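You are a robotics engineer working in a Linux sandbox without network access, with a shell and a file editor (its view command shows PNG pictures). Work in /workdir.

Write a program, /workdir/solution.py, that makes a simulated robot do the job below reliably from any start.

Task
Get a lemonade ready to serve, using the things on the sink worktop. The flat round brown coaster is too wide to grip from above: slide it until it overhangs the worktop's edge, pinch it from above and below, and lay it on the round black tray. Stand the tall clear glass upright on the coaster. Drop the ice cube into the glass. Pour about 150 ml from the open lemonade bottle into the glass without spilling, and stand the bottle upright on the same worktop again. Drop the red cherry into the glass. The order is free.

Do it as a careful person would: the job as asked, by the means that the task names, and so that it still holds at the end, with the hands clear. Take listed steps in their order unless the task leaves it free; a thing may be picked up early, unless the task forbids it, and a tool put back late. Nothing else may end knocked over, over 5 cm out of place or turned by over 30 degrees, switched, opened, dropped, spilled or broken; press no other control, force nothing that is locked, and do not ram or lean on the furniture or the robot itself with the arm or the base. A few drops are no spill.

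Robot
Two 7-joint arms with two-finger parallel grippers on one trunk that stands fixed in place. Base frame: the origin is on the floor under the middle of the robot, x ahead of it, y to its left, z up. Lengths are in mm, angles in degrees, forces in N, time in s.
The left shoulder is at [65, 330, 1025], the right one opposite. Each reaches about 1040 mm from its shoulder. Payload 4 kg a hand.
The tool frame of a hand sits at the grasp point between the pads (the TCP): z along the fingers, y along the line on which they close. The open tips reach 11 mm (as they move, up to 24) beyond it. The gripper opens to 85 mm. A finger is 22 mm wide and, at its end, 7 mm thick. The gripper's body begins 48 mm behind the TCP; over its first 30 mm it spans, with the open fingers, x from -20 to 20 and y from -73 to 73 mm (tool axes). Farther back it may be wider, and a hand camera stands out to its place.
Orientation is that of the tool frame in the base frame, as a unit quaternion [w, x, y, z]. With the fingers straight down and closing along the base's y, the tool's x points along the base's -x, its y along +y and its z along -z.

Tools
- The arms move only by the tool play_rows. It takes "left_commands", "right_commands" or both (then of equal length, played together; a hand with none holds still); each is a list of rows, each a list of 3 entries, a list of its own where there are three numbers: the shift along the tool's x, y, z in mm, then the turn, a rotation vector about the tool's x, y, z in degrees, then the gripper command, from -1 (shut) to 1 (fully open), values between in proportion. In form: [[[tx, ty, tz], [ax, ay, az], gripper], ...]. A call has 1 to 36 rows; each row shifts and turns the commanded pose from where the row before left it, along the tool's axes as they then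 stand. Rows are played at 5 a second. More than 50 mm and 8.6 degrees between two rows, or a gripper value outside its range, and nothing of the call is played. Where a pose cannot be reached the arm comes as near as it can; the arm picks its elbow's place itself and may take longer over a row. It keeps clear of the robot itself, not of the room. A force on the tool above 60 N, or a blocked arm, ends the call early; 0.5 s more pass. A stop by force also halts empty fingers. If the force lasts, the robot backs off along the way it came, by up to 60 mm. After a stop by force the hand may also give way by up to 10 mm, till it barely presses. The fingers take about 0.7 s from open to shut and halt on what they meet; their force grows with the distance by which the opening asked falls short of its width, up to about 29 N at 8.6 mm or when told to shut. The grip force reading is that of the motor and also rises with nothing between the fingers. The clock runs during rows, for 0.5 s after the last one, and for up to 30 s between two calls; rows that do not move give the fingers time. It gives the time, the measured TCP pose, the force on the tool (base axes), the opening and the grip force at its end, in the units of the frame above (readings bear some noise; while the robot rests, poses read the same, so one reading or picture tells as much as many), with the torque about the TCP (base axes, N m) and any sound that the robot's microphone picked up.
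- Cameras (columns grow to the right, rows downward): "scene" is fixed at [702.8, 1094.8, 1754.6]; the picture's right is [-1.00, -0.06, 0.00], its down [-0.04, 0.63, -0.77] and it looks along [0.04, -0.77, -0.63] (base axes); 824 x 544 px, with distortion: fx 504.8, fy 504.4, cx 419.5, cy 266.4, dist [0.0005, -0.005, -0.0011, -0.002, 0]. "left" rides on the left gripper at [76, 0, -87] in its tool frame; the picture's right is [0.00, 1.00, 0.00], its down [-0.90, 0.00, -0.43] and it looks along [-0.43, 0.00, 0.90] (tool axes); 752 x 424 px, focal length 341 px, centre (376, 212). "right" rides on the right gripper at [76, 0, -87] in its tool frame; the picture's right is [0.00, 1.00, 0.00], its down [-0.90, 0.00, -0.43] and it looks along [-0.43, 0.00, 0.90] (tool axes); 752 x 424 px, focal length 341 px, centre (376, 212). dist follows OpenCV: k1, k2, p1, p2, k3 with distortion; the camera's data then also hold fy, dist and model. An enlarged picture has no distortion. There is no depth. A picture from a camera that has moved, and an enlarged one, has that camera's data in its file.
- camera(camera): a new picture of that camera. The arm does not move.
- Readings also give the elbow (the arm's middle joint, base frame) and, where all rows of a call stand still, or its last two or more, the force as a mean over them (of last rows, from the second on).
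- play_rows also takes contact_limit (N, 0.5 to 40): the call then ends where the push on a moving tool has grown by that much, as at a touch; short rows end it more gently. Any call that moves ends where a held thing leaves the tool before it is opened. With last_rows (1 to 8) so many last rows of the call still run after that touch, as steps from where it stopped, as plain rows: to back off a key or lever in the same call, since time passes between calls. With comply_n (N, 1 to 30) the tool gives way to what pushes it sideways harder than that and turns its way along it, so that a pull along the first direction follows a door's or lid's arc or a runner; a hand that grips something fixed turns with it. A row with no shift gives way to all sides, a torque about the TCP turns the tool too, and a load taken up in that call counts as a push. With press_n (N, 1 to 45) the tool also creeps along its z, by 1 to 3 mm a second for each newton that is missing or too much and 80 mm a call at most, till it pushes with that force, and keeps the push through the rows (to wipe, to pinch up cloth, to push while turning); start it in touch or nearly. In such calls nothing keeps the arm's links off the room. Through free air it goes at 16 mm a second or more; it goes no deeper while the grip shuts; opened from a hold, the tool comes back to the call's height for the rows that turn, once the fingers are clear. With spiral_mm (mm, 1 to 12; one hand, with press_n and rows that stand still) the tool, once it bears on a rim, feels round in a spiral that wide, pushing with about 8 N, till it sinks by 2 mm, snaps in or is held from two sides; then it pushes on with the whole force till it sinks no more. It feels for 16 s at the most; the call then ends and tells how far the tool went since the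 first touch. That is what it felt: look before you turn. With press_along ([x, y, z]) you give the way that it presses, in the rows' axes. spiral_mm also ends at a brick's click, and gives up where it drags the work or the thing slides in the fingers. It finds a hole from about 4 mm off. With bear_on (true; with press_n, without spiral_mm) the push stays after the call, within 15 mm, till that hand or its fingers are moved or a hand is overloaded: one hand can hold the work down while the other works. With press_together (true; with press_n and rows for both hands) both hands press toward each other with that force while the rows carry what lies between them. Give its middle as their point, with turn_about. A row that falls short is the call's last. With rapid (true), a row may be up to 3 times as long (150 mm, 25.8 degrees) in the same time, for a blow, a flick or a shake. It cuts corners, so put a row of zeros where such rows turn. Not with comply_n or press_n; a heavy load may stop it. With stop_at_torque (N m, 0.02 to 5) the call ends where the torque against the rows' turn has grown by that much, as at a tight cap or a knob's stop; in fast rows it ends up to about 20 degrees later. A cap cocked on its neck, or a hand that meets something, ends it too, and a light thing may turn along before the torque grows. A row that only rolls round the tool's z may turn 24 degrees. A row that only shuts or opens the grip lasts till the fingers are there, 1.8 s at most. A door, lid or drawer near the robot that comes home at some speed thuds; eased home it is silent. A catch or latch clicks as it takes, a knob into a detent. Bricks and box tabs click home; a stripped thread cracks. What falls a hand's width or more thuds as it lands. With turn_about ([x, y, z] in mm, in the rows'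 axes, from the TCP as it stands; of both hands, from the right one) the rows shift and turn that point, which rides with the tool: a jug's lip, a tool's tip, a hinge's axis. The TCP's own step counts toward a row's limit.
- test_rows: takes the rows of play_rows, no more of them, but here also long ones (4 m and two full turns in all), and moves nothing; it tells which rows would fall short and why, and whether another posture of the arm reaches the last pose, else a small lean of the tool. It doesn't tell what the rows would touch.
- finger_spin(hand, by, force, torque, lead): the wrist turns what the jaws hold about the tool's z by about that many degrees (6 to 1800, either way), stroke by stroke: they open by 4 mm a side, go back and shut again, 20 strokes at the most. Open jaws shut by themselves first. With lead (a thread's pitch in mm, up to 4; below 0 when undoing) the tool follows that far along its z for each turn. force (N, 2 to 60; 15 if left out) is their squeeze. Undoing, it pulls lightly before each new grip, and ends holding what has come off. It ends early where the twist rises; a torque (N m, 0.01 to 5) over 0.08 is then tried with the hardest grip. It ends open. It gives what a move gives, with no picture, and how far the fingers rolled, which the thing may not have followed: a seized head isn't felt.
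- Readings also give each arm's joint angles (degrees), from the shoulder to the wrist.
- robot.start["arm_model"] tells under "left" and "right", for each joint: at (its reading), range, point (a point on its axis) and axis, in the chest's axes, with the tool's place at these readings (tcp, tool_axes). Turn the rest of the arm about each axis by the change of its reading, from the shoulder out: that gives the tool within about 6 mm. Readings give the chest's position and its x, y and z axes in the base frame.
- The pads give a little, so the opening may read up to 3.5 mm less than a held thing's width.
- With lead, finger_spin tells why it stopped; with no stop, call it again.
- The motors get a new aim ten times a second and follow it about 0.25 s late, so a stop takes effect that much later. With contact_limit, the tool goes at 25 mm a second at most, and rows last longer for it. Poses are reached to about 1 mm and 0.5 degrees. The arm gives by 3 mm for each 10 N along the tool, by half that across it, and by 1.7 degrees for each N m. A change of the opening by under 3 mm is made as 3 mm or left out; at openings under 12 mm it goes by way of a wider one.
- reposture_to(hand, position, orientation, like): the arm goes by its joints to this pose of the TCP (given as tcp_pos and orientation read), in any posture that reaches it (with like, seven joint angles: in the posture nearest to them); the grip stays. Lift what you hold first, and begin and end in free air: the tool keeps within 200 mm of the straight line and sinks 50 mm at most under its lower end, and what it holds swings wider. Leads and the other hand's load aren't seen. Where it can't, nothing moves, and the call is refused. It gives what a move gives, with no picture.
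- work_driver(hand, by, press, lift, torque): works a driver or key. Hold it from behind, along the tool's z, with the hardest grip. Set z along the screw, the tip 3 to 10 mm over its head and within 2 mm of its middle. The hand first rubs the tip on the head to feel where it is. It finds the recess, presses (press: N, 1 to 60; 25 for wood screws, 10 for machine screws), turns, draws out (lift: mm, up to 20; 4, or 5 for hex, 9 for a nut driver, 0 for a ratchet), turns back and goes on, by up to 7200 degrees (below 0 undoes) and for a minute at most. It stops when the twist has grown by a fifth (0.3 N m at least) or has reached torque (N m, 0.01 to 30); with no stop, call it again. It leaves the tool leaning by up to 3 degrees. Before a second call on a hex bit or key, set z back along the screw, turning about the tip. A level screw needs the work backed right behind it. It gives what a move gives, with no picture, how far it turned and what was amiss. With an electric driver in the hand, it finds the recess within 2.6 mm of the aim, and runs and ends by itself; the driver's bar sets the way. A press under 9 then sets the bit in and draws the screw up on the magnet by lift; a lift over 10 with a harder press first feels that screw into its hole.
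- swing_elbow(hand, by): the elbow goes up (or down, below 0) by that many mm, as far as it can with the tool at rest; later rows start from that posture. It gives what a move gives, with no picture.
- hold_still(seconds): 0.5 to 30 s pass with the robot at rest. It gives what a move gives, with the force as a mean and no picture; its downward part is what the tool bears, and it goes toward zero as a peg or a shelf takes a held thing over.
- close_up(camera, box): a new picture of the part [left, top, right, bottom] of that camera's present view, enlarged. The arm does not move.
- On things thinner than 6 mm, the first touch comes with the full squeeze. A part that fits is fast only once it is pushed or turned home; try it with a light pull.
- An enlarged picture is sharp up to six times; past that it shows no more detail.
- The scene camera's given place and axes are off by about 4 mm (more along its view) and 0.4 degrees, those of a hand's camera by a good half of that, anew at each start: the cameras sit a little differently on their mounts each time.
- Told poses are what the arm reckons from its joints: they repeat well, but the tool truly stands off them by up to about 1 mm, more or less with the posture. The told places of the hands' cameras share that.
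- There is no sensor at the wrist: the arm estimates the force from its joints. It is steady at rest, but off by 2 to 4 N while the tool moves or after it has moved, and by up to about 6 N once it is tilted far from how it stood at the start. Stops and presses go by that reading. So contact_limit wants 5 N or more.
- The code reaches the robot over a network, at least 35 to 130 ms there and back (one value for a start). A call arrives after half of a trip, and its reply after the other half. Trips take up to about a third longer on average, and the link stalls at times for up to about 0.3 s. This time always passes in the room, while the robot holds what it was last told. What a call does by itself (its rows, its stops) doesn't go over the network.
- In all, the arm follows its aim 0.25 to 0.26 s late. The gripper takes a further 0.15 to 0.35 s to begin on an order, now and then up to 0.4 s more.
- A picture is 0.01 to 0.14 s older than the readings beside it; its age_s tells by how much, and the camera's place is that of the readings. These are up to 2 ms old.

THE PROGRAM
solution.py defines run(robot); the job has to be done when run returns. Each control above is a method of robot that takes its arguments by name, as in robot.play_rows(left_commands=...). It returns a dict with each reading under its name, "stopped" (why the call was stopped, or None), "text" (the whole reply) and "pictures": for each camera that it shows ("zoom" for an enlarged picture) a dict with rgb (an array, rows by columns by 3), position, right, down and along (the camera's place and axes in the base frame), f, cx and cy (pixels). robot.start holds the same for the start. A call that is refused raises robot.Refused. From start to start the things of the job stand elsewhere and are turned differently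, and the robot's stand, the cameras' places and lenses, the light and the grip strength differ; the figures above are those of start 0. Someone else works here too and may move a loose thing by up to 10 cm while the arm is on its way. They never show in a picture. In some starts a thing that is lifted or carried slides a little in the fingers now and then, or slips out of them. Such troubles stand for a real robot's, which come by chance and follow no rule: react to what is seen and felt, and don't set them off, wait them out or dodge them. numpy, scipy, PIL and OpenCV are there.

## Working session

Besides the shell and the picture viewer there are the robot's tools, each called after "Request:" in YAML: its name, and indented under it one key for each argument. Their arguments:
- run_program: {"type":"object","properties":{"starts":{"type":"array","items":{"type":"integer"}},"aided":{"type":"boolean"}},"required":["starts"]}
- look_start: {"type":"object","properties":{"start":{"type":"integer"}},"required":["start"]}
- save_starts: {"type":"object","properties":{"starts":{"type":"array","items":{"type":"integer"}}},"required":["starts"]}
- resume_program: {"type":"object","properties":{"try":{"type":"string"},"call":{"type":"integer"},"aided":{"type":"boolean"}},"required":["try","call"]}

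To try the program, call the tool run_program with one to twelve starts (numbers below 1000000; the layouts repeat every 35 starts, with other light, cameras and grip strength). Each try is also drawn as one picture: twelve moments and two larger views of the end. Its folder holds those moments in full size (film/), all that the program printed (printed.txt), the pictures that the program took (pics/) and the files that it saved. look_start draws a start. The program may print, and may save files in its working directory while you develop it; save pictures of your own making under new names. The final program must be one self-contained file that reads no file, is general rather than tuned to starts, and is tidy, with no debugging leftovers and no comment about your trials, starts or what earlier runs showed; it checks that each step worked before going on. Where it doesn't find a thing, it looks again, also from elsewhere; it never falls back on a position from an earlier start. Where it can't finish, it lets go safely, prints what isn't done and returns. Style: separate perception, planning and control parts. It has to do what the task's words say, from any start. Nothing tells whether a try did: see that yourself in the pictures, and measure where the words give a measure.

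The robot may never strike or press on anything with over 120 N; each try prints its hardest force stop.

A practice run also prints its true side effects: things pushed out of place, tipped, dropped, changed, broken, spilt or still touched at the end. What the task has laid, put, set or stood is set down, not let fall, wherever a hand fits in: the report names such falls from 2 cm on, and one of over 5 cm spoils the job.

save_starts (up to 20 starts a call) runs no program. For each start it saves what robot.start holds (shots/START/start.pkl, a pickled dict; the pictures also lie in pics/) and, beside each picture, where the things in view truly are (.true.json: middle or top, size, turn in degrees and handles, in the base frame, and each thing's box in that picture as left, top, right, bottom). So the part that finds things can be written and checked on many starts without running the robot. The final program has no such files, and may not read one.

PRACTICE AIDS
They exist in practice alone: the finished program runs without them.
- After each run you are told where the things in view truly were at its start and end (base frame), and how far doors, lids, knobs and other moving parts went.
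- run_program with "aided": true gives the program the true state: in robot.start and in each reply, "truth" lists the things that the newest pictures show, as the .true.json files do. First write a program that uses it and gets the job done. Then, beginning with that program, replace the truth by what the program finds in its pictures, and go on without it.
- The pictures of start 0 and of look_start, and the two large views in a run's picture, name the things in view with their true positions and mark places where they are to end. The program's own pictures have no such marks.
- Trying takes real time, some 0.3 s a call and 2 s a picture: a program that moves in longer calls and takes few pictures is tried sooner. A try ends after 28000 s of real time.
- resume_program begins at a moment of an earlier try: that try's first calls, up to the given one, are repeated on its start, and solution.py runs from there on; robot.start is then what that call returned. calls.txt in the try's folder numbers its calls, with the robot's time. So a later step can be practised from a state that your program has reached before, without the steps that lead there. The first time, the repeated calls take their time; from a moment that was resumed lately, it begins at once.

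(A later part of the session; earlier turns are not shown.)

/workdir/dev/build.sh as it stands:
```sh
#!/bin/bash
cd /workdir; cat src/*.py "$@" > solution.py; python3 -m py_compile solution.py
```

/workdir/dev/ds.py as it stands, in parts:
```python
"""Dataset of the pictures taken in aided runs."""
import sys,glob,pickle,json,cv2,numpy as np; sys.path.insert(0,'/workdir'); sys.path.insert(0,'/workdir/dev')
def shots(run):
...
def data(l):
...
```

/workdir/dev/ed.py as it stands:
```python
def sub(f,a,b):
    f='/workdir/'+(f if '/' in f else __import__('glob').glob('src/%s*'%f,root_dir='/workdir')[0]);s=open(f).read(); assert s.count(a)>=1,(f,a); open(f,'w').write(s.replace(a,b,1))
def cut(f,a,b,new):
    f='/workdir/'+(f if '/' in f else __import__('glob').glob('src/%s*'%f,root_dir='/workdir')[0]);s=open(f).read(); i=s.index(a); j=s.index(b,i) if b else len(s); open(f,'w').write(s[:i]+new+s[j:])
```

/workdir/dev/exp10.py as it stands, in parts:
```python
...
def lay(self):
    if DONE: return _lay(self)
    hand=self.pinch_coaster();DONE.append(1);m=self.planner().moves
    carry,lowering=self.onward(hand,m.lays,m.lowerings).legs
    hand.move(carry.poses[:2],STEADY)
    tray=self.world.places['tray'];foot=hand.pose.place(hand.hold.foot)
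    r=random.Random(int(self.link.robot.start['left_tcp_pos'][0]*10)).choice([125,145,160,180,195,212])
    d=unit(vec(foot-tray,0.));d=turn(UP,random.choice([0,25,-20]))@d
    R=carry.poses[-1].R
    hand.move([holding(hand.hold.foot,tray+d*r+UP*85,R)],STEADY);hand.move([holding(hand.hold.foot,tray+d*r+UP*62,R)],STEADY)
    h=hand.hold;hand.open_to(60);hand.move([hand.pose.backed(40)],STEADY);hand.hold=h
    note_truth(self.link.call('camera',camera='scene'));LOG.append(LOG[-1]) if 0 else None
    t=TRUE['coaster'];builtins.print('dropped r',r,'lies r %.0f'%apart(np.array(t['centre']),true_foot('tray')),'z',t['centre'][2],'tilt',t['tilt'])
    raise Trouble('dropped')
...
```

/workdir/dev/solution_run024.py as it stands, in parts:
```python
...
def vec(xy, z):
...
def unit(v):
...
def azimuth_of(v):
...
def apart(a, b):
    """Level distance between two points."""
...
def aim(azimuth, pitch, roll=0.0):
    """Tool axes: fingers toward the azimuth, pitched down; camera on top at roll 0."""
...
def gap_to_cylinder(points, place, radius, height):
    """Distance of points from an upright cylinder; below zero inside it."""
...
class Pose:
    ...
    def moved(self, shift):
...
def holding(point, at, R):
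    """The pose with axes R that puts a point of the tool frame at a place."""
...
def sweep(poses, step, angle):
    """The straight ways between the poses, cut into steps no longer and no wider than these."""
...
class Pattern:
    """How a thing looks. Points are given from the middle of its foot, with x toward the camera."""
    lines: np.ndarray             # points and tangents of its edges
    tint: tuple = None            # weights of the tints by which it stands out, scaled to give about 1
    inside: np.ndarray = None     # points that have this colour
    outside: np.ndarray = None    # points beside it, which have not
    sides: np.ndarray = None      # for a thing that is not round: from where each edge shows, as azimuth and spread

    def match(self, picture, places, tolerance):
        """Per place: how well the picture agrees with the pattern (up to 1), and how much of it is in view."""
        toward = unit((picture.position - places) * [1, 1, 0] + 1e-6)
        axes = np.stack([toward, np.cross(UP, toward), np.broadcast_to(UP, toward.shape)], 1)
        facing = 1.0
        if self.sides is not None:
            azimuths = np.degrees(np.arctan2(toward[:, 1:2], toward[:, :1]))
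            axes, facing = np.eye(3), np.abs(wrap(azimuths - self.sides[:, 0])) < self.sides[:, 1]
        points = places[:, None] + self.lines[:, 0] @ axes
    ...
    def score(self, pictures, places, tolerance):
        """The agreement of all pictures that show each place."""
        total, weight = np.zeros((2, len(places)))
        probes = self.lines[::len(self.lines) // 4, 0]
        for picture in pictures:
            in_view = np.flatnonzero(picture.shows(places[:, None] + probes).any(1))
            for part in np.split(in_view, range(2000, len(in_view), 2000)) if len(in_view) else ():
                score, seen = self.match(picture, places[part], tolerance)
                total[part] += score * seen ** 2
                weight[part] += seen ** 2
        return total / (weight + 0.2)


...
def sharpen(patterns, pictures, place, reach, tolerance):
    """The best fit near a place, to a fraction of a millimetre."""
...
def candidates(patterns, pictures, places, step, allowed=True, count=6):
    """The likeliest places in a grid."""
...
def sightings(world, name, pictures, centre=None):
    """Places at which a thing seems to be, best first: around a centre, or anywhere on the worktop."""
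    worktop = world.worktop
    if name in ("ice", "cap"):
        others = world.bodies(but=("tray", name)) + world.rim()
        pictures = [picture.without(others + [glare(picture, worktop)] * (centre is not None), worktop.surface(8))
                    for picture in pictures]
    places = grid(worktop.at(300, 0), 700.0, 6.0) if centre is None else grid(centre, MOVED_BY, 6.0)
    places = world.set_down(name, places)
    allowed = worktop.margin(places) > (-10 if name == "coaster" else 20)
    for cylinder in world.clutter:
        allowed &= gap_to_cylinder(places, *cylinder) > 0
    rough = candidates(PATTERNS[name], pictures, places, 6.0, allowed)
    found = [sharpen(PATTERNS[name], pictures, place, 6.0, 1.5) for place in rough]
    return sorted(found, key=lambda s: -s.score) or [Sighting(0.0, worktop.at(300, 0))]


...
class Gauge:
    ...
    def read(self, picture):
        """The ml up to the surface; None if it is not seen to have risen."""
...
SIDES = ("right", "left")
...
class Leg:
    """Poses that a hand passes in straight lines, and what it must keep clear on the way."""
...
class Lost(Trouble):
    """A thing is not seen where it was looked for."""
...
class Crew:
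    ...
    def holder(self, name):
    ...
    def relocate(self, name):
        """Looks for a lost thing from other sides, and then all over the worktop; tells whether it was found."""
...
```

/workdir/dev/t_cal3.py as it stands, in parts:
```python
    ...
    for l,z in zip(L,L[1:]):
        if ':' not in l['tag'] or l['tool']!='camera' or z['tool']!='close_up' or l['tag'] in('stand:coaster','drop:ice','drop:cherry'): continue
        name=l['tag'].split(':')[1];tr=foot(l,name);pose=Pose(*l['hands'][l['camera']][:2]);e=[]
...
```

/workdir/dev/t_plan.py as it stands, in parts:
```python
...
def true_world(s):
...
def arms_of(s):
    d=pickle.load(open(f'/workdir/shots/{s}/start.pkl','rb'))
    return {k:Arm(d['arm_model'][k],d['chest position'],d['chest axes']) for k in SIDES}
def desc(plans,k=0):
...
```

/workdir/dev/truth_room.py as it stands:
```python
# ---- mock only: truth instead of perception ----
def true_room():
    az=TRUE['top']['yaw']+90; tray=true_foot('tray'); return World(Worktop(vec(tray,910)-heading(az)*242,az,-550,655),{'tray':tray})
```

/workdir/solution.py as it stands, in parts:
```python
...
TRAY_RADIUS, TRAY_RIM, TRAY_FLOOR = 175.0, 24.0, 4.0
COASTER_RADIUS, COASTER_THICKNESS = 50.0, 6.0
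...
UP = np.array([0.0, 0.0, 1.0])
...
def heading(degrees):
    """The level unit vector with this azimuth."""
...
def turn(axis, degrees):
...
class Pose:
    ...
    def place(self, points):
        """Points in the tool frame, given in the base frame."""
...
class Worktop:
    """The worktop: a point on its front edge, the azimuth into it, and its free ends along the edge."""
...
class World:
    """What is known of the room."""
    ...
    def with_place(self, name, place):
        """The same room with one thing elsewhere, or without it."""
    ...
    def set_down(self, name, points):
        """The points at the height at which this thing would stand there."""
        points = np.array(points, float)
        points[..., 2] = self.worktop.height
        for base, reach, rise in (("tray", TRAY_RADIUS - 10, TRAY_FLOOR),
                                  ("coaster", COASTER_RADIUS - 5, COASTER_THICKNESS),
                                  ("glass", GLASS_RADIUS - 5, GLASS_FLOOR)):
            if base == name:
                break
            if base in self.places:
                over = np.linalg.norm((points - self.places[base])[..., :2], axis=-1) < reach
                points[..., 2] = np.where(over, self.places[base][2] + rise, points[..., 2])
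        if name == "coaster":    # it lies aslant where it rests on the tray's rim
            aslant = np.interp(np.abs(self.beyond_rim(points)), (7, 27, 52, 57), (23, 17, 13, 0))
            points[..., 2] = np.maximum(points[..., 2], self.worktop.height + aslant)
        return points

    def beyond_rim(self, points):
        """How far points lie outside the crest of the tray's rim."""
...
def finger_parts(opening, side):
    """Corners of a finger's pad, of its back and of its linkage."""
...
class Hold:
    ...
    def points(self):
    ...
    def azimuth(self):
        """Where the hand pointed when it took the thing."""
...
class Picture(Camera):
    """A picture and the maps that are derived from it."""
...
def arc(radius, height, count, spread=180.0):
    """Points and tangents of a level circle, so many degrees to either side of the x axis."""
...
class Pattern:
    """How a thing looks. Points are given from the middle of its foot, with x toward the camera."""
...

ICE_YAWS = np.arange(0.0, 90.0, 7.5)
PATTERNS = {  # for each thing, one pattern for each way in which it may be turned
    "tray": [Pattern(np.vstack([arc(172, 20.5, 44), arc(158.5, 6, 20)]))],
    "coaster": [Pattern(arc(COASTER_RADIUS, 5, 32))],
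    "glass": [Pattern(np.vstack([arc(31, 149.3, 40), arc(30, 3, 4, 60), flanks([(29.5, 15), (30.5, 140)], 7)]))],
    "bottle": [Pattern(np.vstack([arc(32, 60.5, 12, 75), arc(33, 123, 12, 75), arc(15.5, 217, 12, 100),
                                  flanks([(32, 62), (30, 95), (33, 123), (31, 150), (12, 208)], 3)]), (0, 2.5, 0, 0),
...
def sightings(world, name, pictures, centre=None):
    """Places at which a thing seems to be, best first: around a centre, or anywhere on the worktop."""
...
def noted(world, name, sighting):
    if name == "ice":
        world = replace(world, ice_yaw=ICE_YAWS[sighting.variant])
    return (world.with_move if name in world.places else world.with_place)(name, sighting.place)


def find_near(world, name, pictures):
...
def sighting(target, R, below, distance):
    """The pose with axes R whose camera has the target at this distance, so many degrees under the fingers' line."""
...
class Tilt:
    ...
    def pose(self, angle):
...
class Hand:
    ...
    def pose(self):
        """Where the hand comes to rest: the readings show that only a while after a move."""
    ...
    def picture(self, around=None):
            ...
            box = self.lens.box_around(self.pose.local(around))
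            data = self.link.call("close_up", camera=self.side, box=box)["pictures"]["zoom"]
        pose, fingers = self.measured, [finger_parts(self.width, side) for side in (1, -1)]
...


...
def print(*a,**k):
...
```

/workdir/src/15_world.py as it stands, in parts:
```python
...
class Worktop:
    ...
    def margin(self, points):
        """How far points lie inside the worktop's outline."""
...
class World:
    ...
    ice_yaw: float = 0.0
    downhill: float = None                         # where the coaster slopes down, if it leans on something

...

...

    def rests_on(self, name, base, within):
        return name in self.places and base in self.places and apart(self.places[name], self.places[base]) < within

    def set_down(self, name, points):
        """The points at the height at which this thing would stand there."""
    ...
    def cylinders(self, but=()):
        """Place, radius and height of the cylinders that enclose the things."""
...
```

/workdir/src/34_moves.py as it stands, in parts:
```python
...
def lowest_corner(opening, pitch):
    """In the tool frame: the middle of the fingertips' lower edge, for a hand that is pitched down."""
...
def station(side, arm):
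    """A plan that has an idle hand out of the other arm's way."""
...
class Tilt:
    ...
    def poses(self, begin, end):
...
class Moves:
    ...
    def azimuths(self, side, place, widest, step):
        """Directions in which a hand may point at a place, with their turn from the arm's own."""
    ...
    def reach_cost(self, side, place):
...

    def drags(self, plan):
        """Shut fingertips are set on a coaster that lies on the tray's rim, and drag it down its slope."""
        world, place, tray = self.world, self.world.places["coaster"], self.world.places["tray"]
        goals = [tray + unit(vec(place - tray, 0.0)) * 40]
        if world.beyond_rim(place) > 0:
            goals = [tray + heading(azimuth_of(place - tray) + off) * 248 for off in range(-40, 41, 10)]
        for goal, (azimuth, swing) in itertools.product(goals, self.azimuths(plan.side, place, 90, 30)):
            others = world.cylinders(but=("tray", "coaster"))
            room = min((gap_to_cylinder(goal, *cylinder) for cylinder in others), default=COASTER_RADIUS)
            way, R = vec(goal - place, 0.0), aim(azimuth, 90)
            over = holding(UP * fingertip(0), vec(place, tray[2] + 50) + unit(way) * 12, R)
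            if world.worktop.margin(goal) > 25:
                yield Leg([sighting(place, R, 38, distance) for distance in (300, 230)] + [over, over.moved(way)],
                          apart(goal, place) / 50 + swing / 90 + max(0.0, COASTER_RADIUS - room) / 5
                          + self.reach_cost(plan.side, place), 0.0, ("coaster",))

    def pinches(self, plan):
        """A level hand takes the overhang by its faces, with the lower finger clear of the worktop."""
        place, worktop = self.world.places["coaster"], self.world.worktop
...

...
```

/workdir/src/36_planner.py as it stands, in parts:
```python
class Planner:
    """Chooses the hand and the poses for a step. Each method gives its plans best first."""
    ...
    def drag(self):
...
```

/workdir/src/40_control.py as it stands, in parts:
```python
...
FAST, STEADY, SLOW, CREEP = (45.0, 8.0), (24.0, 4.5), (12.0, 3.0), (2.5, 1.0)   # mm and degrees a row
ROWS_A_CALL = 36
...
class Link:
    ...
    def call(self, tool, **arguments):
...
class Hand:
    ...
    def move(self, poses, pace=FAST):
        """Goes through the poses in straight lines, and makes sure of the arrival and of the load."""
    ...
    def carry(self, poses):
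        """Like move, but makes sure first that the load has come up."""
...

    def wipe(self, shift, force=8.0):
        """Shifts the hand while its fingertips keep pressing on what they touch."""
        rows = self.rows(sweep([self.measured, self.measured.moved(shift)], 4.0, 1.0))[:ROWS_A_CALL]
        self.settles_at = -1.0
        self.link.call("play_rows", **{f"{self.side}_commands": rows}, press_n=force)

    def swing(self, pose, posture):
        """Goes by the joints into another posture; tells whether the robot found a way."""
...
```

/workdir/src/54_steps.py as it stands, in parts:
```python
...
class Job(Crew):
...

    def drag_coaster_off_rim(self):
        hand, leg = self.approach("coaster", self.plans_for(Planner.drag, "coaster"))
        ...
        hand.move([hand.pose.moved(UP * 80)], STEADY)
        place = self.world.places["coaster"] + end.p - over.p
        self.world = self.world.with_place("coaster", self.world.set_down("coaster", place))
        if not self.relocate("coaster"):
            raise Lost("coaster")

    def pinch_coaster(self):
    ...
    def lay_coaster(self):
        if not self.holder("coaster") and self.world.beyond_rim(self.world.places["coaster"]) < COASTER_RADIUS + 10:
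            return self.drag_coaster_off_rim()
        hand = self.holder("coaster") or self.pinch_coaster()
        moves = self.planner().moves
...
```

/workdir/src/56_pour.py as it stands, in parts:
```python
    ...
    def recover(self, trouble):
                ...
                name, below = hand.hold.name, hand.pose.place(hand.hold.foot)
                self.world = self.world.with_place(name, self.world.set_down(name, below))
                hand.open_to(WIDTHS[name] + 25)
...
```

```bash
cd /workdir; export OMP_NUM_THREADS=1 OPENBLAS_NUM_THREADS=1; python - <<'E'
import sys;sys.path.insert(0,'dev')
from ed import *
sub('15','''        if name == "coaster":
            points[..., 2] = np.where(np.abs(self.beyond_rim(points)) < 8, self.worktop.height + TRAY_RIM, points[..., 2])
''','''        if name == "coaster":
            balanced = np.abs(self.beyond_rim(points)) < 8
            points[..., 2] = np.where(balanced, self.worktop.height + TRAY_RIM, points[..., 2])
''')
sub('22','''ICE_YAWS = np.arange(0.0, 90.0, 7.5)
''','''def leaning_pattern(downhill):
    """The outline of the coaster where it leans on something and slopes down toward this azimuth."""
    lines = arc(COASTER_RADIUS, 0, 32) @ turn(heading(downhill + 90), 18).T + np.array([20 * UP, np.zeros(3)])
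    return Pattern(lines, sides=np.full((len(lines), 2), 360.0))


ICE_YAWS = np.arange(0.0, 90.0, 7.5)
DOWNHILLS = [None, *range(0, 360, 30)]
''')
sub('22','''"coaster": [Pattern(arc(COASTER_RADIUS, 5, 32))],''','''"coaster": [Pattern(arc(COASTER_RADIUS, 5, 32)), *map(leaning_pattern, DOWNHILLS[1:])],''')
sub('24','''        world = replace(world, ice_yaw=ICE_YAWS[sighting.variant])
''','''        world = replace(world, ice_yaw=ICE_YAWS[sighting.variant])
    if name == "coaster":
        world = replace(world, downhill=DOWNHILLS[sighting.variant])
''')
E
dev/build.sh; cat > dev/t_co.py <<'E'
import sys,glob,time;sys.path.insert(0,'/workdir/dev')
from ds import *
import solution as S
from solution import *
from t_plan import true_world
def pic(l):
    side=l['camera'];p,R,w=l['hands'][side][:3];pose=Pose(p,R)
    fingers=[finger_parts(w,s) for s in(1,-1)]
    hidden=[np.vstack(pair) for parts in fingers for pair in zip(parts,parts[1:3])]+[np.vstack([parts[2],parts[2]-UP*25]) for parts in fingers]
    return Picture({**data(l),'position':pose.place(l['eyes'][side])},[pose.place(h) for h in hidden])
ALL=PATTERNS['coaster']
for run in sys.argv[1:]:
    try: L=shots(run)
    except Exception as e: print(run,'skip');continue
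    W0=true_world(int(run.split('start')[1])%35);out=[]
    for a,b in zip(L,L[1:]):
        if a['tool']=='camera' and b['tool']=='close_up' and a['tag'].endswith(':coaster') and a['camera']!='scene':
            W=World(Worktop(*a['world'][0]),a['places'],a['world'][1]) if 'world' in a else replace(W0,places=a['places'])
            c=a['places'].get('coaster');t=a['truth'].get('coaster')
            if a['tag'].startswith('inspect'):
                if t is None: continue
                c=np.array(t['centre'])+[25,-15,0]
            ps=[pic(a),pic(b)];r=[]
            for P in ALL[:1],ALL[1:],ALL:
                PATTERNS['coaster']=P;r.append(sightings(W.with_place('coaster',None),'coaster',ps,c)[0])
            e=np.round(r[2].place-t['centre']).astype(int)[:2].tolist() if t else ''
            out.append('%d%s %.2f/%.2f %s%s'%(a['k'],a['tag'][:2],r[0].score,r[1].score,'' if r[2].variant==0 else 'V%s'%DOWNHILLS[r[2].variant],e if t and (t['tilt']>3 or r[2].variant) else ''))
    print(run,*out,sep='; ',flush=True)
E
python dev/t_co.py 032_start156 032_start157 032_start159 032_start160 > /tmp/a.txt & python dev/t_co.py 032_start163 032_start164 032_start167 032_start168 > /tmp/b.txt; wait; cat /tmp/a.txt /tmp/b.txt | cut -c1-900
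```

```text
032_start156; 1ap 0.77/0.56 ; 3ap 0.76/0.49 ; 5ap 0.60/0.53 ; 7dr 0.85/0.53 ; 9ap 0.51/0.46 ; 12in 0.33/0.40 V330[-6, -2]; 14in 0.41/0.51 V0[-3, 4]; 16in 0.38/0.61 V330[-2, -6]; 18in 0.34/0.48 V330[-4, -4]; 36in 0.35/0.48 V330[-4, -4]; 38in 0.36/0.45 V0[-4, 3]; 40in 0.33/0.43 V330[-7, -2]; 42in 0.00/0.00 [-115, -155]; 44in 0.00/0.00 [-115, -155]; 46in 0.00/0.00 [-115, -155]; 48in 0.10/0.14 V180[158, 97]; 50in 0.21/0.27 V240[60, 96]; 52in 0.17/0.24 V270[157, 79]; 54in 0.15/0.23 V270[160, 82]; 56in 0.42/0.43 [-13, -22]; 58in 0.22/0.39 V270[155, 40]; 76in 0.35/0.48 V330[-5, -5]; 78in 0.35/0.44 V0[-6, 3]; 80in 0.32/0.44 V330[-6, -2]; 82in 0.33/0.33 V0[4, 0]; 84in 0.33/0.58 V330[2, 0]; 86in 0.24/0.23 [2, -2]; 88in 0.11/0.16 V180[163, 67]; 90in 0.21/0.27 V240[60, 97]; 92in 0.18/0.25 V270[157, 79]; 94in 0.00/0.00 [-115, -155]; 96in 0.00/0.00 [-115, -155]; 98in 0.00/0.00 [-115, -155]
032_start157; 19ap 0.74/0.54 ; 21ap 0.74/0.49 ; 23ap 0.60/0.52 ; 25dr 0.72/0.46 ; 27ap 0.60/0.30 ; 30in 0.37/0.62 V210[3, 0]; 32in 0.28/0.64 V210[3, 0]; 34in 0.33/0.53 V210[-2, 2]; 36in 0.34/0.51 V210[2, 1]; 38in 0.22/0.41 V240[-3, 2]; 40in 0.00/0.00 [-115, -155]; 42in 0.26/0.37 V60[27, -61]; 44in 0.23/0.38 V240[-4, 1]; 46in 0.00/0.00 [-115, -155]; 48in 0.13/0.11 [-78, -155]; 50in 0.22/0.40 V240[-5, 0]; 52in 0.00/0.00 [-115, -155]; 54in 0.15/0.15 [-78, -154]; 56in 0.21/0.39 V240[-5, 0]; 58in 0.01/0.02 V0[-72, -153]; 60in 0.14/0.14 V300[-98, -150]; 78in 0.42/0.55 V210[5, 3]; 80in 0.29/0.67 V210[2, 0]; 82in 0.36/0.59 V210[4, 0]; 84in 0.04/0.04 [151, 51]; 86in 0.01/0.01 V300[161, -111]; 88in 0.00/0.00 [-115, -155]; 90in 0.24/0.24 [164, 9]; 92in 0.18/0.30 V270[150, 0]; 94in 0.19/0.24 V270[165, 13]; 96in 0.52/0.60 V210[0, 2]; 98in 0.30/0.69 V210[2, 0]; 100in 0.39/0.62 V210[4, 0]
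032_start159; 1ap 0.74/0.52 ; 3ap 0.76/0.46 ; 5ap 0.57/0.51 ; 7dr 0.71/0.51 ; 9ap 0.54/0.28 ; 12in 0.37/0.64 V210[2, 0]; 14in 0.32/0.74 V210[1, 0]; 16in 0.36/0.57 V210[1, 0]; 18in 0.39/0.66 V210[1, 1]; 36in 0.39/0.65 V210[0, 2]; 38in 0.33/0.74 V210[0, 0]; 40in 0.37/0.63 V210[2, 1]; 42in 0.27/0.27 [100, 32]; 44in 0.21/0.23 V270[158, 10]; 46in 0.24/0.32 V90[138, 113]; 48in 0.00/0.00 [-115, -155]; 50in 0.00/0.00 [-115, -155]; 52in 0.00/0.00 [-115, -155]; 54in 0.00/0.00 [-115, -155]; 56in 0.00/0.00 [-115, -155]; 58in 0.00/0.00 [-115, -155]; 74in 0.36/0.64 V210[1, 0]; 76in 0.31/0.73 V210[1, 0]; 78in 0.36/0.63 V210[2, 1]; 80in 0.00/0.00 [-115, -155]; 82in 0.00/0.00 [-115, -155]; 84in 0.00/0.00 [-115, -155]; 86in 0.00/0.01 V90[151, 30]; 88in 0.00/0.00 [164, -141]; 90in 0.00/0.00 [-115, -155]; 92in 0.13/0.14 V180[164, 22]; 94in 0.24/0.34 V300[149, 4]; 96in 0.12/0.16 V120[163, 44]
032_start160; 1ap 0.77/0.54 ; 3ap 0.73/0.50 ; 5ap 0.58/0.55 ; 7dr 0.82/0.51 ; 9ap 0.51/0.47 ; 12in 0.41/0.72 V210[0, 0]; 14in 0.35/0.83 V210[-1, 2]; 16in 0.38/0.74 V210[-2, 0]; 18in 0.38/0.72 V210[0, 2]; 36in 0.41/0.74 V210[-2, 1]; 38in 0.37/0.77 V210[0, 0]; 40in 0.37/0.69 V210[0, 0]; 42in 0.00/0.00 [-115, -155]; 44in 0.00/0.00 [-115, -155]; 46in 0.00/0.00 [-115, -155]; 48in 0.00/0.00 [-115, -155]; 50in 0.00/0.00 [-115, -155]; 52in 0.00/0.00 [-115, -155]; 54in 0.12/0.12 V180[165, 17]; 56in 0.22/0.29 V210[92, 44]; 58in 0.18/0.24 V240[129, 4]; 74in 0.42/0.70 V210[-1, 2]; 76in 0.41/0.73 V210[0, 0]; 78in 0.35/0.66 V210[-1, 0]; 80in 0.00/0.00 [-115, -155]; 82in 0.00/0.00 [-115, -155]; 84in 0.00/0.00 [-115, -155]; 86in 0.11/0.13 V90[112, 92]; 88in 0.21/0.29 V210[94, 43]; 90in 0.18/0.24 V240[129, 4]; 92in 0.20/0.27 V240[150, 37]; 94in 0.29/0.76 V210[0, 2]; 96in 0.20/0.26 V270[165, -21]
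032_start163; 1ap 0.65/0.51 ; 3ap 0.68/0.45 ; 5ap 0.52/0.51 ; 7dr 0.81/0.64 ; 9ap 0.77/0.63 ; 12in 0.67/0.44 ; 14in 0.83/0.41 
032_start164; 1ap 0.67/0.48 ; 3ap 0.66/0.38 ; 5ap 0.23/0.25 V120[127, 43]; 7in 0.53/0.36 ; 9in 0.79/0.41 ; 11ap 0.69/0.48 ; 13ap 0.66/0.42 ; 15ap 0.53/0.50 ; 17dr 0.82/0.63 ; 19ap 0.65/0.34 ; 22in 0.31/0.54 V270[-4, -2]; 24in 0.34/0.60 V240[-2, 0]; 26in 0.42/0.76 V270[-1, -3]; 28in 0.35/0.59 V270[0, -2]; 46in 0.35/0.60 V270[-2, -2]; 48in 0.32/0.59 V240[-3, 0]; 50in 0.31/0.54 V270[-3, -2]; 52in 0.25/0.39 V90[118, 4]; 54in 0.11/0.11 V90[158, -112]; 56in 0.11/0.12 V180[134, -136]; 58in 0.00/0.00 [-115, -155]; 60in 0.16/0.22 V330[140, 119]; 62in 0.00/0.00 [-115, -155]; 64in 0.12/0.14 V150[163, 15]; 66in 0.09/0.10 V60[161, 17]; 68in 0.12/0.13 V60[136, 108]; 86in 0.35/0.61 V270[-1, -2]; 88in 0.32/0.59 V240[-3, 0]; 90in 0.31/0.54 V270[-2, -2]; 92in 0.12/0.13 V120[157, 8]; 94in 0.10/0.11 V90[155, -4]; 96in 0.10/0.10 V120[164, 61]; 98in 0.28/0.38 V120[114, 9]; 100in 0.10/0.12 V150[122, -155]; 102
032_start167; 1ap 0.73/0.51 ; 3ap 0.73/0.50 ; 5ap 0.58/0.49 ; 7dr 0.81/0.52 ; 9ap 0.53/0.30 ; 12in 0.39/0.61 [19, 2]; 14in 0.37/0.77 V30[0, 1]; 16in 0.35/0.51 V0[-3, 0]; 18in 0.36/0.49 [20, 0]; 36in 0.37/0.50 V0[-3, 1]; 38in 0.34/0.71 V0[5, -3]; 40in 0.32/0.47 [19, -4]; 42in 0.12/0.17 V300[165, -31]; 44in 0.07/0.20 V60[142, -138]; 46in 0.11/0.13 V330[165, 25]; 48in 0.00/0.00 [-115, -155]; 50in 0.00/0.00 [-115, -155]; 52in 0.00/0.00 [-115, -155]; 54in 0.00/0.00 [-115, -155]; 56in 0.00/0.00 [-115, -155]; 58in 0.00/0.00 [-115, -155]; 74in 0.36/0.50 [16, 3]; 76in 0.34/0.71 V30[-2, 2]; 78in 0.32/0.48 [19, -4]; 80in 0.00/0.00 [-115, -155]; 82in 0.00/0.00 [-115, -155]; 84in 0.00/0.00 [-115, -155]; 86in 0.20/0.29 V210[149, 91]; 88in 0.35/0.46 V330[-1, -24]; 90in 0.23/0.36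 V270[165, 27]; 92in 0.32/0.59 V30[-3, 2]; 94in 0.38/0.71 V30[0, 7]; 96in 0.31/0.62 V30[-2, 7]
032_start168; 1ap 0.74/0.51 ; 3ap 0.70/0.46 ; 5ap 0.56/0.48 ; 7dr 0.74/0.54 ; 9ap 0.64/0.29 ; 12in 0.38/0.60 V60[-5, 0]; 14in 0.40/0.67 V60[-2, 4]; 16in 0.39/0.50 V30[0, 1]
```

```bash
cd /workdir; export OMP_NUM_THREADS=1 OPENBLAS_NUM_THREADS=1; python - <<'E'
import sys;sys.path.insert(0,'dev')
from ed import *
sub('22','''as azimuth and spread
''','''as azimuth and spread
    weight: float = 1.0           # below 1 for a rare way to lie, which has to be seen the more plainly
''')
sub('22','''        return total / (weight + 0.2)''','''        return self.weight * total / (shown + 0.2)''')
sub('22','''total, weight = np.zeros''','''total, shown = np.zeros''')
sub('22','''weight[part] += seen''','''shown[part] += seen''')
sub('22','''sides=np.full((len(lines), 2), 360.0))''','''sides=np.full((len(lines), 2), 360.0), weight=0.86)''')
E
dev/build.sh; ls -d runs/0{17,18,19,20,21,22,24}_start* | wc -l; ls runs | cut -c1-3 | uniq -c | tr '\n' ' '; R=$(ls runs | grep -E '^0(19|20|21|24)_'); echo "$R" | awk 'NR%2==0' | xargs python dev/t_co.py > /tmp/a.txt & echo "$R" | awk 'NR%2==1' | xargs python dev/t_co.py > /tmp/b.txt; wait; cat /tmp/a.txt /tmp/b.txt > /tmp/c.txt; grep -c . /tmp/c.txt; grep -o '[0-9]*[a-z][a-z] [0-9.]*/[0-9.]* V[^;]*' /tmp/c.txt | head -30; python - <<'E'
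import re
v=[(round(float(a)-float(b),2),a,t) for t,a,b in re.findall(r'\d+([a-z]{2}) ([\d.]+)/([\d.]+)',open('/tmp/c.txt').read()) if float(a)>0.36]
print(len(v),sorted(v)[:25])
E
```

```text
38
      1 003       1 004       1 005       1 006       1 007       1 008       4 009      12 010      12 011      10 012       1 013       1 014       1 015       1 016       1 017       1 018       1 019      10 020      12 021       1 022       6 023      12 024       8 025       3 026       3 027       6 028       8 029       6 030       6 031       8 032 35
56st 0.30/0.40 V240
287 [(0.02, '0.38', 'ap'), (0.03, '0.45', 'ap'), (0.03, '0.51', 'ap'), (0.04, '0.47', 'ap'), (0.04, '0.50', 'ap'), (0.05, '0.46', 'ap'), (0.06, '0.43', 'ap'), (0.06, '0.46', 'ap'), (0.07, '0.43', 'ap'), (0.07, '0.60', 'st'), (0.08, '0.49', 'ap'), (0.08, '0.50', 'ap'), (0.08, '0.53', 'ap'), (0.08, '0.54', 'ap'), (0.08, '0.59', 'ap'), (0.09, '0.52', 'ap'), (0.09, '0.53', 'ap'), (0.09, '0.56', 'ap'), (0.1, '0.47', 'ap'), (0.1, '0.47', 'ap'), (0.1, '0.49', 'ap'), (0.1, '0.50', 'ap'), (0.1, '0.53', 'ap'), (0.1, '0.54', 'ap'), (0.1, '0.56', 'ap')]
```

```bash
cd /workdir; export OMP_NUM_THREADS=1 OPENBLAS_NUM_THREADS=1; python - <<'E'
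import sys;sys.path.insert(0,'dev')
from ed import *
sub('22','''    weight: float = 1.0           # below 1 for a rare way to lie, which has to be seen the more plainly
''','')
sub('22','''        return self.weight * total / (shown + 0.2)''','''        return total / (weight + 0.2)''')
sub('22','''total, shown = np.zeros''','''total, weight = np.zeros''')
sub('22','''shown[part] += seen''','''weight[part] += seen''')
sub('22','''360.0), weight=0.86)''','''360.0))''')
sub('15','''# where the coaster slopes down, if it leans on something''','''# where the coaster slopes down, if it may lean on something''')
sub('15','''    def rests_on(''','''    def with_fall(self, name, point):
        """The same room with a thing that has come loose above a point, and has not been seen since."""
        fallen = self.with_place(name, self.set_down(name, point))
        return replace(fallen, downhill=0.0) if name == "coaster" else fallen

    def rests_on(''')
cut('24','''    rough = candidates(PATTERNS[name], pictures, places, 6.0, allowed)''','''    return sorted(found''','''    patterns = PATTERNS[name][:1] if name == "coaster" and world.downhill is None else PATTERNS[name]
    rough = candidates(patterns, pictures, places, 6.0, allowed)
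    found = [sharpen(patterns, pictures, place, 6.0, 1.5) for place in rough]
''')
sub('56','''self.world = self.world.with_place(name, self.world.set_down(name, below))''','''self.world = self.world.with_fall(name, below)''')
cut('34','''    def drags(self, plan):''','''    def pinches(''','''    def drags(self, plan):
        """Shut fingertips are set on a coaster that lies on the tray's rim or leans, and drag it down from there."""
        world, place, tray = self.world, self.world.places["coaster"], self.world.places["tray"]
        goals = [tray + unit(vec(place - tray, 0.0)) * 40]
        if world.beyond_rim(place) > 8:
            downhill = azimuth_of(place - tray) if world.downhill is None else world.downhill
            goals = [place + heading(downhill + off) * far for off in range(-60, 61, 15) for far in (60, 90, 120)]
            goals = [goal for goal in goals if world.beyond_rim(goal) > 75 and world.worktop.margin(goal) > 25]
        for goal, (azimuth, swing), pitch in itertools.product(goals, self.azimuths(plan.side, place, 60, 30), (75, 50)):
            way, R = vec(goal - place, 0.0), aim(azimuth, pitch)
            room = min((gap_to_cylinder(np.linspace(place + way / 3, goal, 5), *cylinder).min()
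                        for cylinder in world.cylinders(but=("tray", "coaster"))), default=COASTER_RADIUS)
            over = holding(lowest_corner(0.0, pitch), vec(place, tray[2] + 50) + unit(way) * 12, R)
            yield Leg([sighting(place, R, 20, distance) for distance in (300, 230)] + [over, over.moved(way)],
                      apart(goal, place) / 50 + swing / 90 + (75 - pitch) / 25 + max(0.0, COASTER_RADIUS - room) / 5
                      + self.reach_cost(plan.side, place), 0.0, ("coaster",))

''')
cut('40','''    def wipe(''','''    def swing(''','''    def wipe(self, shift, force=8.0):
        """Shifts the hand while its fingertips keep pressing down on what they touch."""
        now, self.settles_at = self.measured, -1.0
        rows = self.rows(sweep([now, now.moved(shift)], 4.0, 1.0))[:ROWS_A_CALL]
        self.link.call("play_rows", **{f"{self.side}_commands": rows}, press_n=force, press_along=(-UP @ now.R).tolist())

''')
sub('54','''        place = self.world.places["coaster"] + end.p - over.p
        self.world = self.world.with_place("coaster", self.world.set_down("coaster", place))
        if not self.relocate("coaster"):
            raise Lost("coaster")
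''','''        self.world = self.world.with_fall("coaster", self.world.places["coaster"] + end.p - over.p)
        if not self.relocate("coaster"):
            raise Lost("coaster")
''')
sub('54','''        if not self.holder("coaster") and self.world.beyond_rim(self.world.places["coaster"]) < COASTER_RADIUS + 10:
            return self.drag_coaster_off_rim()
''','''        at_rim = self.world.beyond_rim(self.world.places["coaster"]) < COASTER_RADIUS
        if not self.holder("coaster") and (at_rim or self.world.downhill is not None):
            return self.drag_coaster_free()
''')
sub('54','def drag_coaster_off_rim','def drag_coaster_free')
s=open('dev/exp10.py').read()
s=s.replace("    hand.move([holding(hand.hold.foot,tray+d*r+UP*85,R)],STEADY)","    hand.move([holding(hand.hold.foot,tray+d*r+UP*190,R)],STEADY) if len(carry.poses) and carry.poses[1].p[2]>1080 else 0;hand.move([holding(hand.hold.foot,tray+d*r+UP*85,R)],STEADY)")
open('dev/exp10.py','w').write(s)
E
dev/build.sh; cat > dev/t_drag.py <<'E'
import sys;sys.path.insert(0,'/workdir/dev')
from t_plan import *
for s,c,dh in ((156,(592,-137,910),330),(157,(596,-188,910),210),(159,(645,-90,910),210),(160,(579,115,910),210),(163,(644,-150,934),None),(164,(683,-59,910),270),(167,(578,-26,910),30),(168,(672,-97,914),60)):
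    W=replace(true_world(s%35).with_place('coaster',np.array(c,float)),downhill=dh);arms=arms_of(s%35);by={k:station(k,arms[k]) for k in SIDES};t=time.time()
    p=Planner(arms,W,by).drag();print(s,desc(p),np.round(p[0].poses[-1].p-p[0].poses[-2].p) if p else '',np.round(W.places['cherry']-c),'%.0fs'%(time.time()-t))
E
python dev/t_drag.py
```

```text
156 r3.4(19,75>19) [ 64. -64.   0.] [-32.   7.   0.] 0s
157 r6.9(14,75>14) [-90.   0.   0.] [-36. -42.   0.] 0s
159 r7.5(22,75>22) [-90.   0.   0.] [-35. -40.   0.] 0s
160 l7.1(-22,75>-22) [-58. -16.   0.] [-19. -45.   0.] 0s
163 r4.1(17,75>17) [ 58. 114.   0.] [-84. -30. -24.] 0s
164 r2.9(23,75>23) [-30. -52.   0.] [-123.   29.    0.] 1s
167 NONE  [-18.  -4.   0.] 0s
168 r4.6(20,50>20) [70. 69.  0.] [-62. -83.  -4.] 0s
```

```bash
cd /workdir; export OMP_NUM_THREADS=1 OPENBLAS_NUM_THREADS=1; python - <<'E'
import sys;sys.path.insert(0,'dev')
from ed import *
cut('34','''    def drags(self, plan):''','''    def pinches(''','''    def drag_goals(self):
        """Flat places to which a coaster on the tray's rim, or one that leans, can be slid down; with a cost each."""
        world, place, tray = self.world, self.world.places["coaster"], self.world.places["tray"]
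        if world.beyond_rim(place) < 8:
            yield tray + unit(vec(place - tray, 0.0)) * 40, 0.0
            return
        downhill = azimuth_of(place - tray) if world.downhill is None else world.downhill
        for off, far in itertools.product(range(-105, 106, 15), (60, 90, 120)):
            goal = place + heading(downhill + off) * far
            way = np.linspace(place, goal, 6)[2:]
            room = min(gap_to_cylinder(way, *cylinder).min() for cylinder in world.cylinders(but=("coaster",)))
            if world.beyond_rim(goal) > 75 and world.worktop.margin(goal) > 25:
                yield goal, far / 50 + abs(off) / 60 + max(0.0, COASTER_RADIUS - room) / 8

    def drags(self, plan):
        """Shut fingertips are set on the coaster, and drag it to where it lies flat."""
        place = self.world.places["coaster"]
        for (goal, cost), (azimuth, swing), pitch in itertools.product(
                self.drag_goals(), self.azimuths(plan.side, place, 60, 30), (75, 50)):
            way, R = vec(goal - place, 0.0), aim(azimuth, pitch)
            over = holding(lowest_corner(0.0, pitch), vec(place, self.world.worktop.height + 50) + unit(way) * 12, R)
            yield Leg([sighting(place, R, 20, distance) for distance in (300, 230)] + [over, over.moved(way)],
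                      cost + swing / 90 + (75 - pitch) / 25 + self.reach_cost(plan.side, place), 0.0, ("coaster",))

''')
E
dev/build.sh; python dev/t_drag.py; dev/build.sh dev/log.py dev/truth_room.py dev/exp10.py
```

```text
156 r3.5(19,75>19) [ 64. -64.   0.] [-32.   7.   0.] 0s
157 r6.1(14,75>14) [-90.   0.   0.] [-36. -42.   0.] 0s
159 r6.5(22,75>22) [-90.   0.   0.] [-35. -40.   0.] 0s
160 l5.6(-22,75>-22) [-58. -16.   0.] [-19. -45.   0.] 0s
163 r1.5(17,75>17) [ 58. 114.   0.] [-84. -30. -24.] 0s
164 r2.9(23,75>23) [  0. -60.   0.] [-123.   29.    0.] 0s
167 r5.7(30,75>30) [ 85. -85.   0.] [-18.  -4.   0.] 0s
168 r2.6(20,50>20) [70. 69.  0.] [-62. -83.  -4.] 0s
```

Request:
run_program:
  starts: [156,159,160,163,164,167,168]
  aided: true

```text
start 156: the program ran to its end; ended at 125 s after 83 calls; force stops 0; side effects: none; picture: runs/033_start156/film.png
truly, at the start (base frame, mm): coaster middle [604.0, -322.0, 913.0], turned 144.0 degrees; round tray middle [720.0, 50.0, 922.0], turned 180.0 degrees; tall glass middle [924.0, -375.0, 985.0], turned -33.0 degrees; ice cube middle [636.0, 322.0, 922.0], turned 145.0 degrees; lemonade bottle middle [710.0, 528.0, 1026.0], turned -59.0 degrees; right sink unit worktop top [788.0, 90.0, 910.0], turned -90.0 degrees; cocktail cherry middle [560.0, -130.0, 919.0], turned 180.0 degrees
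truly, at the end (base frame, mm): coaster middle [693.0, -169.0, 913.0], turned 136.0 degrees; round tray middle [720.0, 50.0, 922.0], turned 180.0 degrees; tall glass middle [924.0, -375.0, 985.0], turned -33.0 degrees; ice cube middle [636.0, 322.0, 922.0], turned 145.0 degrees; lemonade bottle middle [710.0, 528.0, 1026.0], turned -59.0 degrees; right sink unit worktop top [788.0, 90.0, 910.0], turned -90.0 degrees; cocktail cherry middle [560.0, -130.0, 919.0], turned 180.0 degrees
truly, parts that move: spray bottle trigger turns from 0 (shut) to 20 (open) degrees: -0 at the start, -0 to -0 on the way, -0 at the end
dropped r 212 lies r 220 z 925.0 tilt 14
False end r 221 tilt 0 tray moved 0
UNDONE; []; ml 0; clock 125; lay the coaster on the tray: dropped.; lay the coaster on the tray: no hand can get at the coaster.

start 159: the program ran to its end; ended at 120 s after 75 calls; force stops 0; side effects: none; picture: runs/033_start159/film.png
truly, at the start (base frame, mm): coaster middle [693.0, -416.0, 913.0], turned -68.0 degrees; round tray middle [770.0, 50.0, 922.0], turned 180.0 degrees; tall glass middle [726.0, -202.0, 985.0], turned 54.0 degrees; ice cube middle [702.0, 481.0, 922.0], turned -59.0 degrees; lemonade bottle middle [843.0, 520.0, 1026.0], turned 53.0 degrees; right sink unit worktop top [838.0, 90.0, 910.0], turned -90.0 degrees; cocktail cherry middle [610.0, -130.0, 919.0], turned 180.0 degrees
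truly, at the end (base frame, mm): coaster middle [739.0, -33.0, 928.0], turned -63.0 degrees; round tray middle [787.0, 87.0, 922.0], turned -180.0 degrees; tall glass middle [726.0, -202.0, 985.0], turned 54.0 degrees; ice cube middle [702.0, 481.0, 922.0], turned -59.0 degrees; lemonade bottle middle [843.0, 520.0, 1026.0], turned 53.0 degrees; right sink unit worktop top [838.0, 90.0, 910.0], turned -90.0 degrees; cocktail cherry middle [610.0, -130.0, 919.0], turned 180.0 degrees
truly, parts that move: spray bottle trigger turns from 0 (shut) to 20 (open) degrees: -0 at the start, -0 to -0 on the way, -0 at the end
dropped r 160 lies r 131 z 928.0 tilt 13
True end r 129 tilt 13 tray moved 41
UNDONE; []; ml 0; clock 120; lay the coaster on the tray: dropped.

start 160: the program ran to its end; ended at 146 s after 89 calls; force stops 0; side effects: coaster was let fall 4 cm into its place; picture: runs/033_start160/film.png
truly, at the start (base frame, mm): coaster middle [633.0, -107.0, 913.0], turned 49.0 degrees; round tray middle [720.0, 250.0, 922.0], turned 180.0 degrees; tall glass middle [930.0, -127.0, 985.0], turned -67.0 degrees; ice cube middle [524.0, 512.0, 922.0], turned 164.0 degrees; lemonade bottle middle [704.0, 706.0, 1026.0], turned -21.0 degrees; right sink unit worktop top [788.0, 290.0, 910.0], turned -90.0 degrees; cocktail cherry middle [560.0, 70.0, 919.0], turned 180.0 degrees
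truly, at the end (base frame, mm): coaster middle [652.0, 189.0, 928.0], turned 102.0 degrees; round tray middle [756.0, 273.0, 922.0], turned 175.0 degrees; tall glass middle [930.0, -127.0, 985.0], turned -67.0 degrees; ice cube middle [524.0, 512.0, 922.0], turned 164.0 degrees; lemonade bottle middle [704.0, 706.0, 1026.0], turned -21.0 degrees; right sink unit worktop top [788.0, 290.0, 910.0], turned -90.0 degrees; cocktail cherry middle [560.0, 70.0, 919.0], turned 180.0 degrees
truly, parts that move: spray bottle trigger turns from 0 (shut) to 20 (open) degrees: -0 at the start, -0 to -0 on the way, -0 at the end
dropped r 195 lies r 136 z 929.0 tilt 14
True end r 134 tilt 14 tray moved 43
UNDONE; []; ml 0; clock 146; lay the coaster on the tray: dropped.; lay the coaster on the tray: the coaster or something near it is not where it was.

start 163: the program ran to its end; ended at 163 s after 103 calls; force stops 0; side effects: tray was pushed out of place; picture: runs/033_start163/film.png
truly, at the start (base frame, mm): coaster middle [780.0, -370.0, 913.0], turned 38.0 degrees; round tray middle [720.0, 0.0, 922.0], turned 180.0 degrees; tall glass middle [968.0, -298.0, 985.0], turned -161.0 degrees; ice cube middle [765.0, 324.0, 922.0], turned -132.0 degrees; lemonade bottle middle [661.0, 454.0, 1026.0], turned 122.0 degrees; right sink unit worktop top [788.0, 40.0, 910.0], turned -90.0 degrees; cocktail cherry middle [560.0, -180.0, 919.0], turned 180.0 degrees
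truly, at the end (base frame, mm): coaster middle [696.0, -61.0, 930.0], turned 35.0 degrees; round tray middle [759.0, 63.0, 922.0], turned 176.0 degrees; tall glass middle [968.0, -298.0, 985.0], turned -161.0 degrees; ice cube middle [765.0, 324.0, 922.0], turned -132.0 degrees; lemonade bottle middle [661.0, 454.0, 1026.0], turned 122.0 degrees; right sink unit worktop top [788.0, 40.0, 910.0], turned -90.0 degrees; cocktail cherry middle [560.0, -180.0, 919.0], turned 180.0 degrees
truly, parts that move: spray bottle trigger turns from 0 (shut) to 20 (open) degrees: -0 at the start, -0 to -0 on the way, -0 at the end
dropped r 180 lies r 170 z 937.0 tilt 0
True end r 139 tilt 15 tray moved 74
UNDONE; []; ml 0; clock 163; lay the coaster on the tray: the coaster or something near it is not where it was.; lay the coaster on the tray: no way was found to take the coaster.; lay the coaster on the tray: dropped.

start 164: the program ran to its end; ended at 403 s after 211 calls; force stops 0; side effects: none; picture: runs/033_start164/film.png
truly, at the start (base frame, mm): coaster middle [758.0, -129.0, 913.0], turned 66.0 degrees; round tray middle [720.0, 150.0, 922.0], turned 180.0 degrees; tall glass middle [771.0, -313.0, 985.0], turned -55.0 degrees; ice cube middle [759.0, 362.0, 922.0], turned 142.0 degrees; lemonade bottle middle [870.0, 386.0, 1026.0], turned 139.0 degrees; right sink unit worktop top [788.0, 190.0, 910.0], turned -90.0 degrees; cocktail cherry middle [560.0, -30.0, 919.0], turned 180.0 degrees
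truly, at the end (base frame, mm): coaster middle [725.0, 149.0, 917.0], turned 168.0 degrees; round tray middle [720.0, 151.0, 922.0], turned 180.0 degrees; tall glass middle [771.0, -313.0, 985.0], turned -55.0 degrees; ice cube middle [759.0, 362.0, 922.0], turned 142.0 degrees; lemonade bottle middle [870.0, 386.0, 1026.0], turned 139.0 degrees; right sink unit worktop top [788.0, 190.0, 910.0], turned -90.0 degrees; cocktail cherry middle [560.0, -30.0, 919.0], turned 180.0 degrees
truly, parts that move: sink unit cupboard door turns from 0 (shut) to 94 (open) degrees: 0 at the start, 0 to 0 on the way, 0 at the end; spray bottle trigger turns from 0 (shut) to 20 (open) degrees: -0 at the start, -0 to -0 on the way, -0 at the end
dropped r 195 lies r 211 z 926.0 tilt 16
True end r 5 tilt 0 tray moved 1
UNDONE; []; ml 0; clock 403; lay the coaster on the tray: dropped.

start 167: the program ran to its end; ended at 228 s after 104 calls; force stops 0; side effects: none; picture: runs/033_start167/film.png
truly, at the start (base frame, mm): coaster middle [717.0, -257.0, 913.0], turned 175.0 degrees; round tray middle [720.0, 150.0, 922.0], turned 180.0 degrees; tall glass middle [764.0, -136.0, 985.0], turned 1.0 degrees; ice cube middle [781.0, 419.0, 922.0], turned 116.0 degrees; lemonade bottle middle [619.0, 602.0, 1026.0], turned -28.0 degrees; right sink unit worktop top [788.0, 190.0, 910.0], turned -90.0 degrees; cocktail cherry middle [560.0, -30.0, 919.0], turned 180.0 degrees
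truly, at the end (base frame, mm): coaster middle [562.0, -16.0, 913.0], turned 165.0 degrees; round tray middle [720.0, 150.0, 922.0], turned 180.0 degrees; tall glass middle [764.0, -136.0, 985.0], turned 1.0 degrees; ice cube middle [781.0, 419.0, 922.0], turned 116.0 degrees; lemonade bottle middle [619.0, 602.0, 1026.0], turned -28.0 degrees; right sink unit worktop top [788.0, 190.0, 910.0], turned -90.0 degrees; cocktail cherry middle [487.0, -8.0, 919.0], turned -133.0 degrees
truly, parts that move: sink unit cupboard door turns from 0 (shut) to 94 (open) degrees: 0 at the start, 0 to 0 on the way, 0 at the end
dropped r 195 lies r 225 z 929.0 tilt 20
False end r 229 tilt 0 tray moved 0
UNDONE; []; ml 0; clock 228; lay the coaster on the tray: dropped.; lay the coaster on the tray: no hand can get at the coaster.

start 168: the program ran to its end; ended at 92 s after 73 calls; force stops 0; side effects: none; picture: runs/033_start168/film.png
truly, at the start (base frame, mm): coaster middle [660.0, -407.0, 913.0], turned -118.0 degrees; round tray middle [770.0, 0.0, 922.0], turned 180.0 degrees; tall glass middle [732.0, -284.0, 985.0], turned 98.0 degrees; ice cube middle [761.0, 373.0, 922.0], turned 60.0 degrees; lemonade bottle middle [613.0, 320.0, 1026.0], turned 104.0 degrees; right sink unit worktop top [838.0, 40.0, 910.0], turned -90.0 degrees; cocktail cherry middle [610.0, -180.0, 919.0], turned 180.0 degrees
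truly, at the end (base frame, mm): coaster middle [738.0, -88.0, 928.0], turned -121.0 degrees; round tray middle [784.0, 32.0, 922.0], turned -177.0 degrees; tall glass middle [732.0, -284.0, 985.0], turned 98.0 degrees; ice cube middle [761.0, 373.0, 922.0], turned 60.0 degrees; lemonade bottle middle [613.0, 320.0, 1026.0], turned 104.0 degrees; right sink unit worktop top [838.0, 40.0, 910.0], turned -90.0 degrees; cocktail cherry middle [610.0, -180.0, 919.0], turned 180.0 degrees
truly, parts that move: spray bottle trigger turns from 0 (shut) to 20 (open) degrees: -0 at the start, -0 to -0 on the way, -0 at the end
dropped r 145 lies r 132 z 928.0 tilt 14
True end r 129 tilt 13 tray moved 35
UNDONE; []; ml 0; clock 92; lay the coaster on the tray: dropped.
```

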